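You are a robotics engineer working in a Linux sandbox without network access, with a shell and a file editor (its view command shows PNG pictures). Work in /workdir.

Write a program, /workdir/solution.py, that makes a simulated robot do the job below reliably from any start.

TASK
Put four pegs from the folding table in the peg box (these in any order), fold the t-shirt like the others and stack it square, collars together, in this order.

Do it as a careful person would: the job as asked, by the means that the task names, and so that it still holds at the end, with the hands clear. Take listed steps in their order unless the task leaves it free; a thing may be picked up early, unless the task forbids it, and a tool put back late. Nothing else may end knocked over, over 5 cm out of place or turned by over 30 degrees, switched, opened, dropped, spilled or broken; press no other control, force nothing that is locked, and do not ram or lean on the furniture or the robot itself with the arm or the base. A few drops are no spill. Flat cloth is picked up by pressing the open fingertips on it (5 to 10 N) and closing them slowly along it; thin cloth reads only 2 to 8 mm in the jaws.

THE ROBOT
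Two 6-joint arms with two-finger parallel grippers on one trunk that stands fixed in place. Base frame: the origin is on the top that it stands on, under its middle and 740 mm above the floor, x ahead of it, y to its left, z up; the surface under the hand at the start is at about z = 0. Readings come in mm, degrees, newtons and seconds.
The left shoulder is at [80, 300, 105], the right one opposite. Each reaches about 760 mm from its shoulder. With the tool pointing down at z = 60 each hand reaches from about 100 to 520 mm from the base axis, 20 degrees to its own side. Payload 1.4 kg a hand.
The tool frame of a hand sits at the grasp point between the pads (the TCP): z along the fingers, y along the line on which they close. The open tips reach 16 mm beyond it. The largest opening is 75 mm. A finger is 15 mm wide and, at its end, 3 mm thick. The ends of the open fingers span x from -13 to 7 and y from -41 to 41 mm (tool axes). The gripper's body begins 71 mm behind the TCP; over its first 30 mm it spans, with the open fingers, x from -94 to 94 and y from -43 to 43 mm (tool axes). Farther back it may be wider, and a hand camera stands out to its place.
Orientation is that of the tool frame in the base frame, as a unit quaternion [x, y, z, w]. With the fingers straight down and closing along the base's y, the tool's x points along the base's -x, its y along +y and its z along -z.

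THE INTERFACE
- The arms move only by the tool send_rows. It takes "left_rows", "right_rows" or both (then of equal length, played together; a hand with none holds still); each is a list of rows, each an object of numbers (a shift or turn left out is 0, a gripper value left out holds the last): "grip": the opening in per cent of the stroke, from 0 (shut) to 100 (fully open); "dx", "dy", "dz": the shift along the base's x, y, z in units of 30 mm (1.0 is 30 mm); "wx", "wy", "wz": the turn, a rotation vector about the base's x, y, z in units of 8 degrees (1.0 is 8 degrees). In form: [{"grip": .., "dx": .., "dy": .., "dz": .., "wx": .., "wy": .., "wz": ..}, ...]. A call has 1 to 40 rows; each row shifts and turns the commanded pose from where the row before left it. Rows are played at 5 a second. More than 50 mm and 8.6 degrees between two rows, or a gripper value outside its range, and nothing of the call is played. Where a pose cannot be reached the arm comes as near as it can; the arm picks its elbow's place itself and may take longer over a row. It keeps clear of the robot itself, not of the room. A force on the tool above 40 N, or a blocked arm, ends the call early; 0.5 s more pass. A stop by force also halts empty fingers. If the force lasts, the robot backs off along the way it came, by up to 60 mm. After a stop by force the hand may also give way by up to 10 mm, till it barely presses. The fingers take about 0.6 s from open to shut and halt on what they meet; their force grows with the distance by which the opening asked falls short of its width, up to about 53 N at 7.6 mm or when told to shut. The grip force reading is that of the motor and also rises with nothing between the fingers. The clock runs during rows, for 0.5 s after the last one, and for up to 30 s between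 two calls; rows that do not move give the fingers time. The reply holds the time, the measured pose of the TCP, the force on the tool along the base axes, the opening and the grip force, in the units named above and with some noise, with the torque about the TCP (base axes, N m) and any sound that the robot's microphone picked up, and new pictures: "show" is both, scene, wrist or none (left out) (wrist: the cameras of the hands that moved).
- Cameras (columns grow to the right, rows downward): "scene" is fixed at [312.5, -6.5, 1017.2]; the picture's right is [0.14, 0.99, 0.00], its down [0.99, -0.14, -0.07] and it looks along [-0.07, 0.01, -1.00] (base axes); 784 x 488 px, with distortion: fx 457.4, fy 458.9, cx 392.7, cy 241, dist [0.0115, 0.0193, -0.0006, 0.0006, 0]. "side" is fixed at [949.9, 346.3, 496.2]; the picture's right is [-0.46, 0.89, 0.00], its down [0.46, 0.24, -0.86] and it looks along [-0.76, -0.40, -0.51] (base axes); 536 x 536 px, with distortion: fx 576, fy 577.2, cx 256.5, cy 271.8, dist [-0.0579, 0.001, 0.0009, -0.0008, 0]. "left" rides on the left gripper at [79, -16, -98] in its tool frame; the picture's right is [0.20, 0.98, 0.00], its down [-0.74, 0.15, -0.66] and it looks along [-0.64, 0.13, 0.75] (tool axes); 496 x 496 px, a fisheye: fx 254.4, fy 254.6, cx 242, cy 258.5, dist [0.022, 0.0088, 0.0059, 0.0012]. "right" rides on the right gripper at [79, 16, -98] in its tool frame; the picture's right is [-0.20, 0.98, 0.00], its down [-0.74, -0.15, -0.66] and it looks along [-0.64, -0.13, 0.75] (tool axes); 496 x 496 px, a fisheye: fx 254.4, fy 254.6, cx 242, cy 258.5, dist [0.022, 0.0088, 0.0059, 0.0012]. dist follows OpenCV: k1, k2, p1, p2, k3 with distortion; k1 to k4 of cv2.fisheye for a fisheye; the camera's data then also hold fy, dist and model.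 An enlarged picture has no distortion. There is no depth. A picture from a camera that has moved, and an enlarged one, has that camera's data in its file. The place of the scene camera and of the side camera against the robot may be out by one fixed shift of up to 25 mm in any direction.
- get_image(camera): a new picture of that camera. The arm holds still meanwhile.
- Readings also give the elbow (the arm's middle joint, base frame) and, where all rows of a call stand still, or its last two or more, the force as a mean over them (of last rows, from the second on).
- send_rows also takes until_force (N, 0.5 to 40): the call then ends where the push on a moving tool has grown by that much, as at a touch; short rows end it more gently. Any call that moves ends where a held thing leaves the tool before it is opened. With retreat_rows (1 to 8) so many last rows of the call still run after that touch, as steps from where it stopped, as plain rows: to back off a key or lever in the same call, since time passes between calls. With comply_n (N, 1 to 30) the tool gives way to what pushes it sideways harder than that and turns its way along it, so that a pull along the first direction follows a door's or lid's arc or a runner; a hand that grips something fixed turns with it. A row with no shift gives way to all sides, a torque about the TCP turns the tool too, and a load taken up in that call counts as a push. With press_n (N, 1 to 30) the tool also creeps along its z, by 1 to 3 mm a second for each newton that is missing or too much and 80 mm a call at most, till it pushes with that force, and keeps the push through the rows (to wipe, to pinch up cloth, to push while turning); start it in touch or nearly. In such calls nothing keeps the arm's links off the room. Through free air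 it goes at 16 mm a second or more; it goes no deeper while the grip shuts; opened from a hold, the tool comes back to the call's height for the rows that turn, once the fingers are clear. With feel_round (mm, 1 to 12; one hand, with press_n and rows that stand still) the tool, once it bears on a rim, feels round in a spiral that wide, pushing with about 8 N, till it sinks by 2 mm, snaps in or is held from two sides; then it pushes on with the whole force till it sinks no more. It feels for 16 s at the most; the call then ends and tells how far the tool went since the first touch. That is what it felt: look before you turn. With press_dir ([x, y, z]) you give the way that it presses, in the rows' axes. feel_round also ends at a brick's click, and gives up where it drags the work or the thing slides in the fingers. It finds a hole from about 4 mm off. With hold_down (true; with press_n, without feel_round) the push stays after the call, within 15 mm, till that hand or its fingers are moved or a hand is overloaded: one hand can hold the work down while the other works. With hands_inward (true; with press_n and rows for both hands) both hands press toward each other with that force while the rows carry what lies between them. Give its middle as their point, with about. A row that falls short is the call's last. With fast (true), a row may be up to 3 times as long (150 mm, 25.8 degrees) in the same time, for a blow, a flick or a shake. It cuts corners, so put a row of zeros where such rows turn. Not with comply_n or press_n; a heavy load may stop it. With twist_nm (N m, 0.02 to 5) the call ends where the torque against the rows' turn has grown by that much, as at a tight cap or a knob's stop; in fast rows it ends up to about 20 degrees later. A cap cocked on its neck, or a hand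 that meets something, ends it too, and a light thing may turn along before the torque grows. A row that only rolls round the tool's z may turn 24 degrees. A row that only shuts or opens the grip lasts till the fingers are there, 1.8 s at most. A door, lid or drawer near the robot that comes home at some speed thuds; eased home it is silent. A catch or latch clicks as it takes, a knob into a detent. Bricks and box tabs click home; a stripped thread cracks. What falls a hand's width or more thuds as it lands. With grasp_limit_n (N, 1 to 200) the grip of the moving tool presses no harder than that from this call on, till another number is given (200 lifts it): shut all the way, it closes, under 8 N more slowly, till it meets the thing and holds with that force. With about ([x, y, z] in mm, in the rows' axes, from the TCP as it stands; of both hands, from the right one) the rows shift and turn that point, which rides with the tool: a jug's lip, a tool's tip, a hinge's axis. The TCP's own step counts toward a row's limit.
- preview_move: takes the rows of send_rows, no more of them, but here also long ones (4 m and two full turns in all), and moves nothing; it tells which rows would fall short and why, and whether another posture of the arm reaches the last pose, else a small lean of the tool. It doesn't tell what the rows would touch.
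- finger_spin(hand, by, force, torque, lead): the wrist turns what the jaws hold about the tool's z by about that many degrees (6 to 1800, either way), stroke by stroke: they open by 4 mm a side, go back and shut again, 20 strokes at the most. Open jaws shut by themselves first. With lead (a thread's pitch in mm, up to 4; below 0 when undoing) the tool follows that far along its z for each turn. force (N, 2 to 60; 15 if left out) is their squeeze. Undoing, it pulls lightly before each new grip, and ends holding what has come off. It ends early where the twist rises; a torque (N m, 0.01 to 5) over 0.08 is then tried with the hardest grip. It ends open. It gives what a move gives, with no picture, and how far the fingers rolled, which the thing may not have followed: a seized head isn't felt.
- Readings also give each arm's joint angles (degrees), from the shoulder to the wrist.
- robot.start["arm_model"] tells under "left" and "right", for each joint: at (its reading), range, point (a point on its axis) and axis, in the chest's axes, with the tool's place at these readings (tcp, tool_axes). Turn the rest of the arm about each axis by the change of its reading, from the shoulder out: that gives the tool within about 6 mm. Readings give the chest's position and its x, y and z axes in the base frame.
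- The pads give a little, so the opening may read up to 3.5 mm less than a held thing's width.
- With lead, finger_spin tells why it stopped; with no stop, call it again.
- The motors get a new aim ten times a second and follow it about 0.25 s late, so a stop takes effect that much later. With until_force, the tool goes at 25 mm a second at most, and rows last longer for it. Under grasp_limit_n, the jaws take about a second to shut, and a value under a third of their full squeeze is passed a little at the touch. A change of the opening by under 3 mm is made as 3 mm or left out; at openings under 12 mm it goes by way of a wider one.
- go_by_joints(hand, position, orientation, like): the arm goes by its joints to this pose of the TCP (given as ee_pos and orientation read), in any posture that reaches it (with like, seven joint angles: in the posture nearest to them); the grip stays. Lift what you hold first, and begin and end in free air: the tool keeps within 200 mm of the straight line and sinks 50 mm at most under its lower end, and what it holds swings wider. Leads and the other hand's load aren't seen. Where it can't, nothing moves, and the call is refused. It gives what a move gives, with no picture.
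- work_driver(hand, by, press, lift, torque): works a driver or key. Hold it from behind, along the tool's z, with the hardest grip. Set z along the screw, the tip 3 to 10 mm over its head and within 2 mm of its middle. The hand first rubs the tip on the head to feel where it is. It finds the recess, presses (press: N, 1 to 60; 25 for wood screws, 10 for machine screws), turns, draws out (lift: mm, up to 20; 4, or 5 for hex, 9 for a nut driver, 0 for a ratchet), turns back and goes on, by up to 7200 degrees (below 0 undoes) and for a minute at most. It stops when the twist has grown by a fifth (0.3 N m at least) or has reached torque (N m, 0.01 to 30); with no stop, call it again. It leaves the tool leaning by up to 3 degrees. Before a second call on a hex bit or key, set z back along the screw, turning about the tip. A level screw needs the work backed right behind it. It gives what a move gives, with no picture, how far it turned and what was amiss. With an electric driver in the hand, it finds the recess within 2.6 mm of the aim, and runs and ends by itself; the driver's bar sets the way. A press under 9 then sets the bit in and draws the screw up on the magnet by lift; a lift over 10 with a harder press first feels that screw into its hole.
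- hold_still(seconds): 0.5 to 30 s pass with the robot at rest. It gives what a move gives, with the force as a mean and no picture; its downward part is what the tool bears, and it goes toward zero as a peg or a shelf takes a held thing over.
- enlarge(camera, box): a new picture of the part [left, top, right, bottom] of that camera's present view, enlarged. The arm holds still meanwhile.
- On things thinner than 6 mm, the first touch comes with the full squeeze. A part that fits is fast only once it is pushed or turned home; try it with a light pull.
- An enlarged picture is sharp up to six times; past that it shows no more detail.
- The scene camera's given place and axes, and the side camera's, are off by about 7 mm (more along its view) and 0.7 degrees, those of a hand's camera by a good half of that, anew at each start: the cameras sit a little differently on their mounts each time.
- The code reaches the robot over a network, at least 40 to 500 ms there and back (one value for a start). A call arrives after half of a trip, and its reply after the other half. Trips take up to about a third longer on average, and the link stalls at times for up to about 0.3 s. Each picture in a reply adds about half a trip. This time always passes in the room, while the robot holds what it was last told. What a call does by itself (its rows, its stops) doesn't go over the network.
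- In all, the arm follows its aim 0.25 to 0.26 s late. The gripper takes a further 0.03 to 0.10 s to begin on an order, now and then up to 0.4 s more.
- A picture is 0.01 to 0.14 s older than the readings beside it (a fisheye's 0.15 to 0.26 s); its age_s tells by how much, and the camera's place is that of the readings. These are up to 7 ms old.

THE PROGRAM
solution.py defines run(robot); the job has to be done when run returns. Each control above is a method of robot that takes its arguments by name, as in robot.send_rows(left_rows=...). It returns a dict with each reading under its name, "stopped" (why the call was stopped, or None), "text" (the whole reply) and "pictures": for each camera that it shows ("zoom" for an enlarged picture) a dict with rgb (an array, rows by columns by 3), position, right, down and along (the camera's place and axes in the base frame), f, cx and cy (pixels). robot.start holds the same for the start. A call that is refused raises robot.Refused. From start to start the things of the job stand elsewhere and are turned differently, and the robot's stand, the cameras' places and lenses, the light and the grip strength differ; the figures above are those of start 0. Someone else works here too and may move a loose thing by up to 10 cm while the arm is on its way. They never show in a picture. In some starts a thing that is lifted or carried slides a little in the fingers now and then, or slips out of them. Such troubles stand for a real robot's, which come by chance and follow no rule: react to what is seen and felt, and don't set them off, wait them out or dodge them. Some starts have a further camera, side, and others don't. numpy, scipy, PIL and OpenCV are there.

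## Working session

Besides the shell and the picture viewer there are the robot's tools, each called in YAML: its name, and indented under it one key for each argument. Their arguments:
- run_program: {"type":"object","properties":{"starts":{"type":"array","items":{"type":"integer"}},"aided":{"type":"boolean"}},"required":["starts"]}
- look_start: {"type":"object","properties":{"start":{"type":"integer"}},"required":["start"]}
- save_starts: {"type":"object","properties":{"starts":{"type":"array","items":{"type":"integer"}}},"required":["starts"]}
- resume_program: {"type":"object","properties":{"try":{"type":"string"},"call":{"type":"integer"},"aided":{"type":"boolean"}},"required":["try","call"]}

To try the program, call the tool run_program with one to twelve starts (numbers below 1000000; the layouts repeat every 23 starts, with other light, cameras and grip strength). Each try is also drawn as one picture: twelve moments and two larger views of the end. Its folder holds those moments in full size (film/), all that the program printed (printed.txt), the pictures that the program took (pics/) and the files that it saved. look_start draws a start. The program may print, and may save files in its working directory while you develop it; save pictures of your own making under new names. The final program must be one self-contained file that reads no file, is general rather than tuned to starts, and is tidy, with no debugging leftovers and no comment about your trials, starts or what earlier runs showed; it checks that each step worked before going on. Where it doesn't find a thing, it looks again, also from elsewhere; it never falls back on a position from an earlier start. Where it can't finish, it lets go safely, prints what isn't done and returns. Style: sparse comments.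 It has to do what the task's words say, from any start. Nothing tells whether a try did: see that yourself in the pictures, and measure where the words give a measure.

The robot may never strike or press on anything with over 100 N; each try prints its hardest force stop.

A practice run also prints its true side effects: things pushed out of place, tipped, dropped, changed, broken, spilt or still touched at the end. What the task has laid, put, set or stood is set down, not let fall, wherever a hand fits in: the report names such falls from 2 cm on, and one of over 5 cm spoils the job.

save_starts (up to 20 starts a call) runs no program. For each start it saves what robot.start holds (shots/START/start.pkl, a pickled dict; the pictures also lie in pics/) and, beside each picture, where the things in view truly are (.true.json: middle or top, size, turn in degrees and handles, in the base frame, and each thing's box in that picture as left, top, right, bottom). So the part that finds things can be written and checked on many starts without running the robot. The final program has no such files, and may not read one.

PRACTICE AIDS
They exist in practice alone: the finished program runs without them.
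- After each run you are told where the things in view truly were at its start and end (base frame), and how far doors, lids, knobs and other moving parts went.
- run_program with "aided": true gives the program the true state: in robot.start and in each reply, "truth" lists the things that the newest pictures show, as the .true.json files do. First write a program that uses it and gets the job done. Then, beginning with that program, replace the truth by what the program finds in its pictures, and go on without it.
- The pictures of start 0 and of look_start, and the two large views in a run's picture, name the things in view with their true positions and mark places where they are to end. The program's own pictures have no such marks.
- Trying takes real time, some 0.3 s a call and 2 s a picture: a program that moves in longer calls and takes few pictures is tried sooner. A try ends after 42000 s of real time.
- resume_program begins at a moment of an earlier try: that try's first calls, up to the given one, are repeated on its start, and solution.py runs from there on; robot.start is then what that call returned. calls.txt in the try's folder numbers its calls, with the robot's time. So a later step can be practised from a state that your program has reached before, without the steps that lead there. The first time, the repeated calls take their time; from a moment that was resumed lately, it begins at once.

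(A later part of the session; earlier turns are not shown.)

View /workdir/runs/003_start0/film.png

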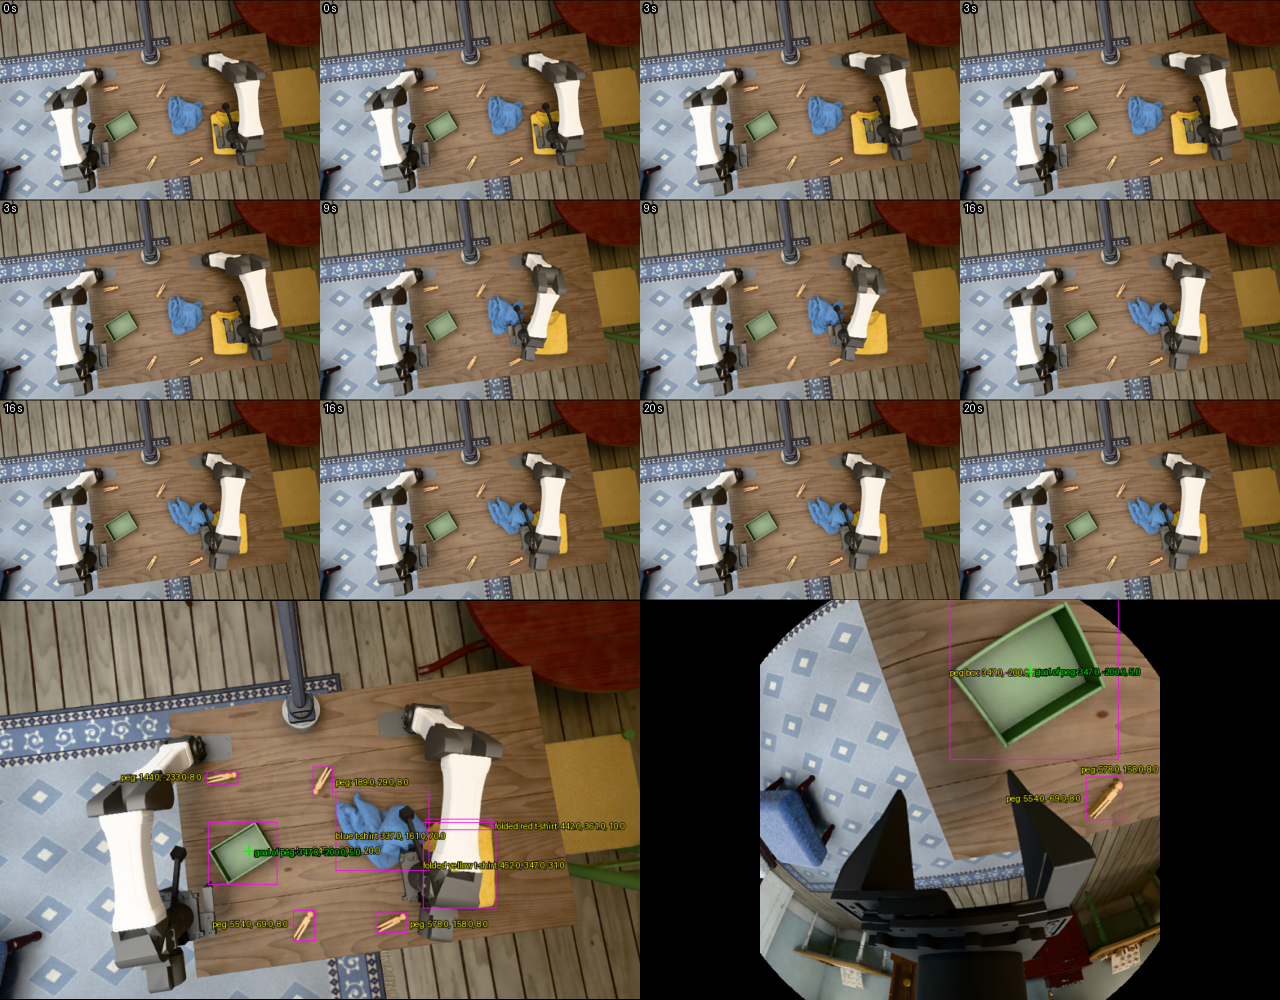

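View /workdir/tmp/a.png

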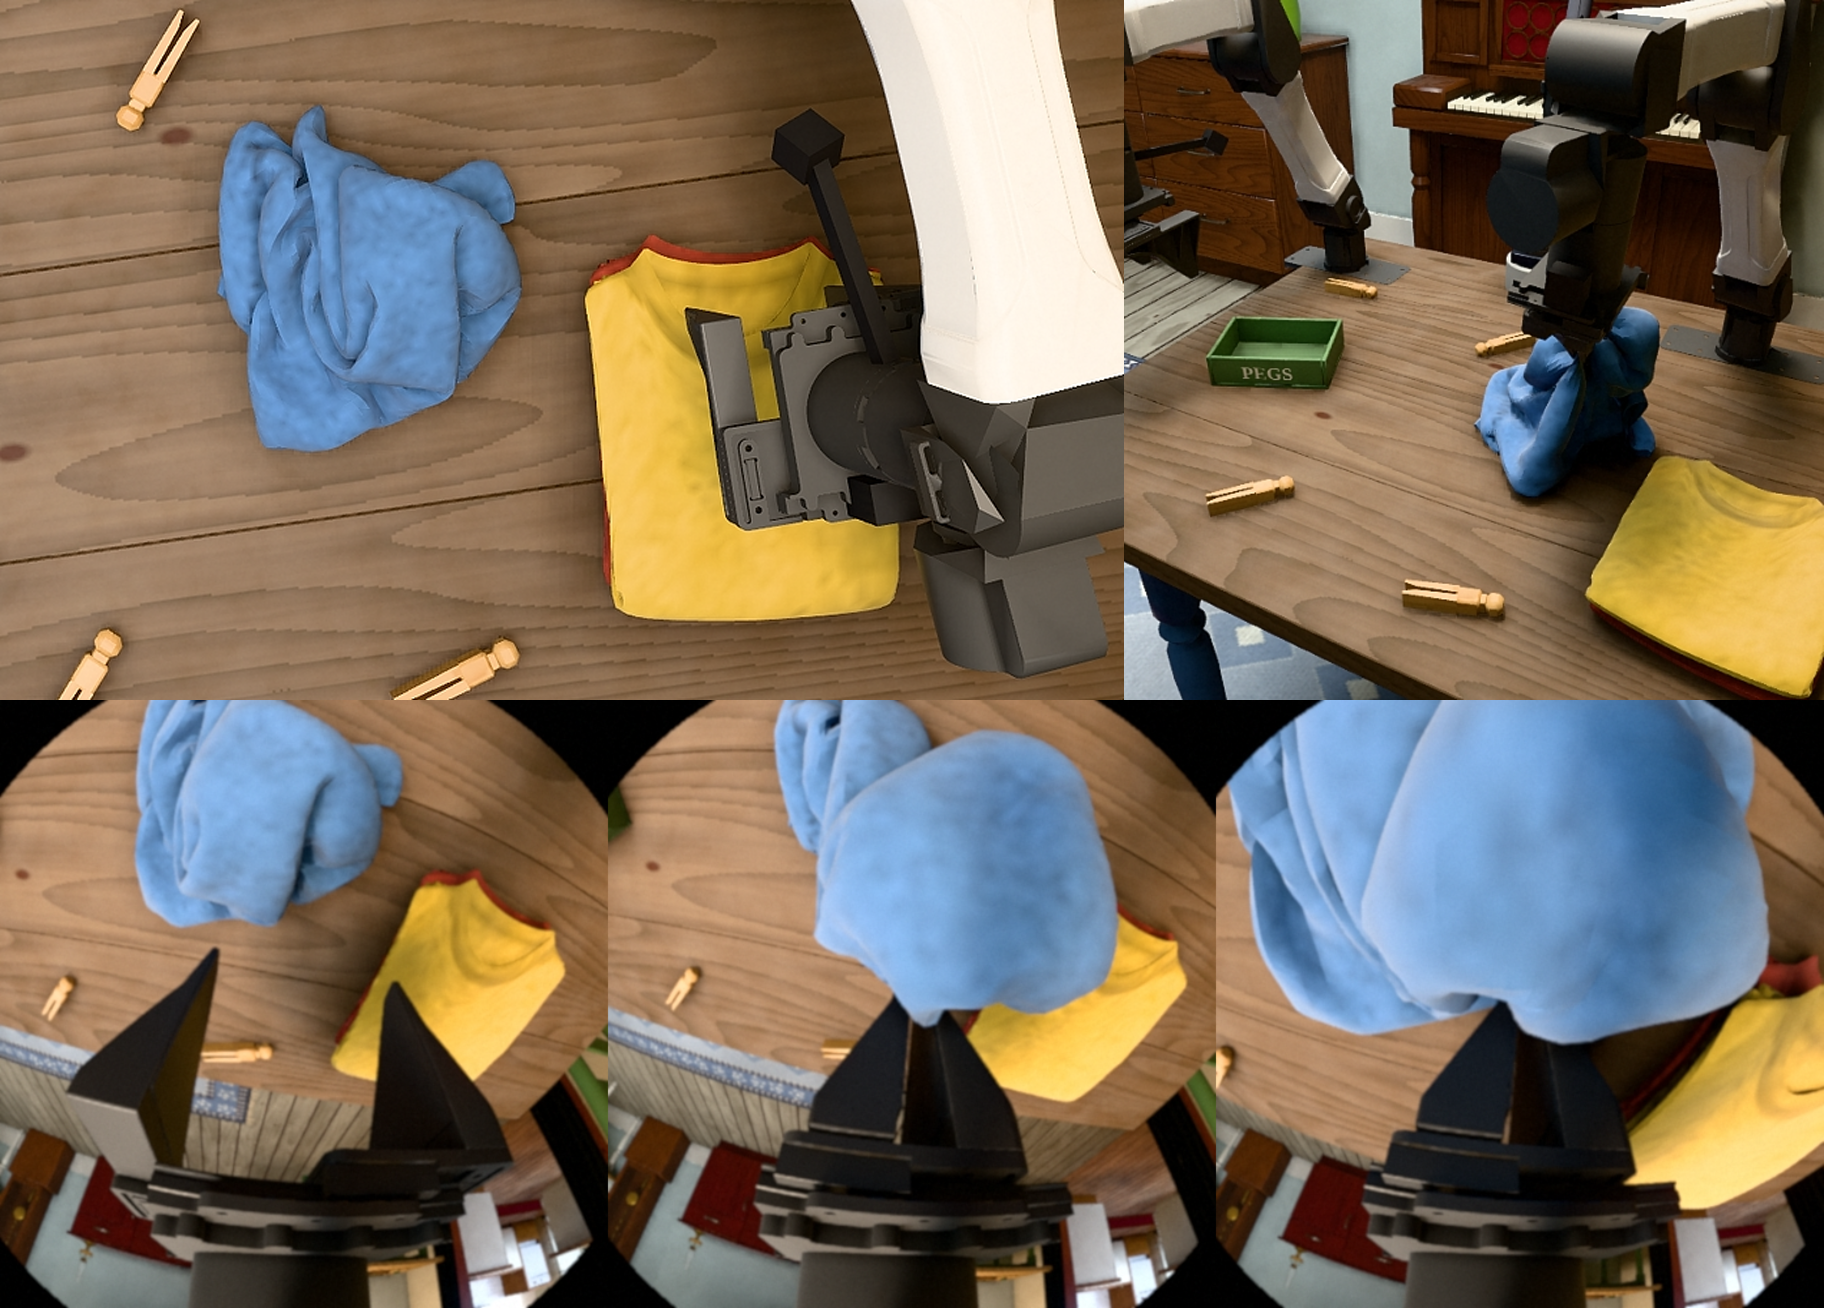

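```bash
mkdir -p /workdir/src; cd /workdir; cat > src/kin.py <<'E'
import math
import time

import cv2
import numpy as np
from scipy import ndimage, optimize
from scipy.spatial.transform import Rotation as Rot

HANDS = ('left', 'right')
SIDE = {'left': 1.0, 'right': -1.0}
OTHER = {'left': 'right', 'right': 'left'}
UPPER, FORE, WRIST, BEND = 264.1, 252.2, 74.1, 13.76
TOOL = np.array([44.0, 0.0, 166.2])
LOW = np.array([-148.0, -88, 2, -88, 2, -118])
HIGH = np.array([173.0, 118, 175, 88, 178, 118])
UP = np.array([0.0, 0.0, 1.0])


def unit(v):
    v = np.asarray(v, float)
    return v / max(np.linalg.norm(v), 1e-9)


def dist(a, b):
    return float(np.linalg.norm(np.asarray(a, float) - np.asarray(b, float)))


def at(p, z):
    return np.array([p[0], p[1], z], float)


def heading(v):
    return math.degrees(math.atan2(v[1], v[0]))


def way(deg):
    return np.array([math.cos(math.radians(deg)), math.sin(math.radians(deg))])


def wrap(deg, period=360.0):
    return (deg + period / 2) % period - period / 2


def base(hand):
    return np.array([60.0, 300.0 * SIDE[hand]])


def rot_z(deg):
    c, s = way(deg)
    return np.array([[c, -s, 0], [s, c, 0], [0, 0, 1]])


def rot_y(deg):
    c, s = way(deg)
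    return np.array([[c, 0, s], [0, 1, 0], [-s, 0, c]])


def joints(hand, p, R):
    """Joint angles for a tool pose, or None beyond the arm's length."""
    s = SIDE[hand]
    w = p - R @ TOOL - at(base(hand), 105.0)
    az = math.atan2(w[1], w[0])
    out = np.array([math.cos(az), math.sin(az), 0.0])
    z = R[:, 2]
    pitch = math.atan2(z @ out, z[2])
    if pitch < -1:
        pitch += 2 * math.pi
    swing = math.asin(max(-1.0, min(1.0, z[1] * out[0] - z[0] * out[1])))
    r = math.hypot(w[0], w[1]) - 20 - WRIST * math.sin(pitch)
    h = w[2] - WRIST * math.cos(pitch)
    c = (r * r + h * h - UPPER ** 2 - FORE ** 2) / (2 * UPPER * FORE)
    if abs(c) > 1:
        return None
    e = math.acos(c)
    q2 = math.degrees(math.atan2(r, h) - math.atan2(FORE * math.sin(e), UPPER + FORE * c))
    q3 = math.degrees(e) + BEND
    x0 = out * math.cos(pitch) - UP * math.sin(pitch)
    y0 = np.array([z[1] * x0[2] - z[2] * x0[1], z[2] * x0[0] - z[0] * x0[2], z[0] * x0[1] - z[1] * x0[0]])
    q6 = math.degrees(math.atan2(R[:, 0] @ y0, R[:, 0] @ x0))
    return np.array([-s * math.degrees(az), q2, q3, math.degrees(pitch) - q2 - q3,
                     90 + s * math.degrees(swing), -s * q6])


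def margin(hand, p, R):
    q = joints(hand, p, R)
    if q is None:
        return -99.0
    return min((q - LOW).min(), (HIGH - q).min(), q[2] - BEND - 14)


def attitude(hand, p, yaw, lean):
    """Tool pointing down and turned by yaw, then leaning away from the arm's base."""
    az = heading(p[:2] - base(hand))
    return rot_z(az) @ rot_y(180 - lean) @ rot_z(az - yaw)


def least_lean(hand, p, yaw, lean=0.0, room=4.0):
    for t in np.arange(lean, 150, 2.0):
        if margin(hand, p, attitude(hand, p, yaw, t)) > room:
            return float(t)
    return None
E
cat > src/exp2.py <<'E'
import pickle
class Arms:
    def __init__(s, robot):
        s.robot=robot; s.last=robot.start; s.log=[]; s.cmd={}; s.state={}
        for h in HANDS:
            p,R=s.pose(h); s.cmd[h]=(p,R); s.state[h]=np.array([*p,0,0.])
    def pose(s,h):
        return np.array(s.last[h+'_ee_pos']),Rot.from_quat(s.last[h+'_orientation']).as_matrix()
    def call(s,name,tag='',**kw):
        t=time.time(); r=getattr(s.robot,name)(**kw)
        if 'time' in r: s.last=r
        notes=[l for l in r['text'].split('\n') if not l.startswith(('left_','right_','chest','time','left joints','right joints'))]
        print(f"{time.time()%10000:.0f} +{time.time()-t:.0f} {name} {tag} t={r.get('time')}",notes,flush=True)
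        s.log.append((name,tag,dict(s.cmd),r))
        return r
    def move(s,tag='',speed=200,grip=None,hold=0,**kw):
        paths={}
        for h in HANDS:
            if h in kw:
                w=np.atleast_2d(np.array(kw.pop(h),float)); paths[h]=np.vstack([s.state[h],w])
        n=max(len(p) for p in paths.values())
        rows={h:[] for h in paths}
        for i in range(n-1):
            k=int(np.ceil(max(max(dist(P[i,:3],P[i+1,:3])/(speed/5),np.abs(P[i+1,3:]-P[i,3:]).max()/7) for P in paths.values())))
            for j in range(1,max(k,1)+1):
                steps={}
                for h,P in paths.items():
                    v=P[i]+(P[i+1]-P[i])*j/max(k,1)
                    t=least_lean(h,v[:3],v[3],v[4])
                    if t is None: print('unreachable',h,v); t=v[4]
                    R=attitude(h,v[:3],v[3],t); p0,R0=s.cmd[h]
                    steps[h]=(v[:3]-p0,Rot.from_matrix(R@R0.T).as_rotvec(degrees=True)); s.cmd[h]=(v[:3],R)
                m=int(np.ceil(max(max(np.linalg.norm(d)/49,np.linalg.norm(w)/8.5,1e-6) for d,w in steps.values())))
                for h,(d,w) in steps.items():
                    d=d/30/m; w=w/8/m
                    rows[h]+=[dict(dx=d[0],dy=d[1],dz=d[2],wx=w[0],wy=w[1],wz=w[2]) for _ in range(m)]
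        for h,P in paths.items():
            s.state[h]=P[-1].copy(); rows[h]+=[{'dz':0.} for _ in range(hold)]
            if grip is not None: rows[h][0]['grip']=grip
        N=len(next(iter(rows.values()))); show=kw.pop('show',None)
        for a in range(0,N,40):
            if a+40>=N and show: kw['show']=show
            r=s.call('send_rows',tag,**{h+'_rows':[{k:float(v) for k,v in x.items()} for x in rows[h][a:a+40]] for h in rows},**kw)
            if r['stopped']:
                for h in paths:
                    p=s.pose(h)[0]; s.cmd[h]=(at(s.cmd[h][0],p[2]),s.cmd[h][1]); s.state[h][2]=p[2]
                break
        for h in paths:
            p,R=s.pose(h); print('    ',h,p,'err',(p-s.cmd[h][0]).round(1),Rot.from_matrix(R@s.cmd[h][1].T).as_rotvec(degrees=True).round(1),'F',s.last[h+'_ft_force'],'w',s.last[h+'_width'])
        return r
def run(robot):
    A=Arms(robot); T=robot.start['truth']
    try: body(A,T)
    finally: pickle.dump((robot.start,A.log),open('log.pkl','wb'))
def body(A,T):
    park={h:[130,620*SIDE[h],230,80*SIDE[h],20] for h in HANDS}
    A.move('up',left=[*A.state['left'][:2],200,0,15],right=[*A.state['right'][:2],200,0,15])
    A.move('park',speed=245,**park,hold=1,show='scene')
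    shirt=[t for t in T if 'blue' in t['name']][0]; c=np.array(shirt['centre'][:2])
    def free(p):
        return all(dist(p,t['centre'][:2])>({'peg':85,'peg box':150}.get(t['name'],190)) for t in T if 'centre' in t)
    for h in HANDS:
        s=SIDE[h]
        for x,y,z,yaw,lean in [(350,250,190,0,15),(230,100,150,-50,0),(420,120,150,30,0),(560,60,170,-30,30),(330,-120,170,-100,30),(300,200,380,-20,55)]:
            A.move('cal',speed=245,**{h:[x,y*s,z,yaw*s,lean]},hold=1,show='both')
        n=0
        for x,y in [(200,0),(480,230),(250,200),(500,-100),(350,60),(200,-100),(560,0),(350,-100),(400,230),(200,120)]:
            p=np.array([x,y*s])
            if not free(p) or n>=2: continue
            n+=1; yaw=heading(p-base(h))+(0,80*s)[n-1]; lean=least_lean(h,at(p,10),yaw)
            A.move('hover',speed=245,**{h:[[*p,180,yaw,lean],[*p,45,yaw,lean]]},grip=0,hold=1,show='wrist')
            A.move('touch',speed=25,**{h:[*p,-5,yaw,lean]},until_force=5,show='both')
            A.move('off',speed=245,**{h:[*p,180,yaw,lean]},grip=100)
        A.move('park',speed=245,**{h:park[h]})
    h='left' if c[1]>0 else 'right'; yaw=heading(c-base(h)); lean=least_lean(h,at(c,20),yaw)
    A.move('over',speed=245,**{h:[*c,180,yaw,lean]})
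    A.move('down',speed=150,**{h:[*c,60,yaw,lean]})
    A.move('shut',**{h:[*c,60,yaw,lean]},grip=0,hold=3)
    A.move('lift',speed=245,**{h:[[*c,300,yaw,lean],[330,0,600,yaw,lean]]},hold=2,show='both')
    A.call('get_image',camera='side')
E
cat src/kin.py src/exp2.py > solution.py
```

```text
(no output)
```

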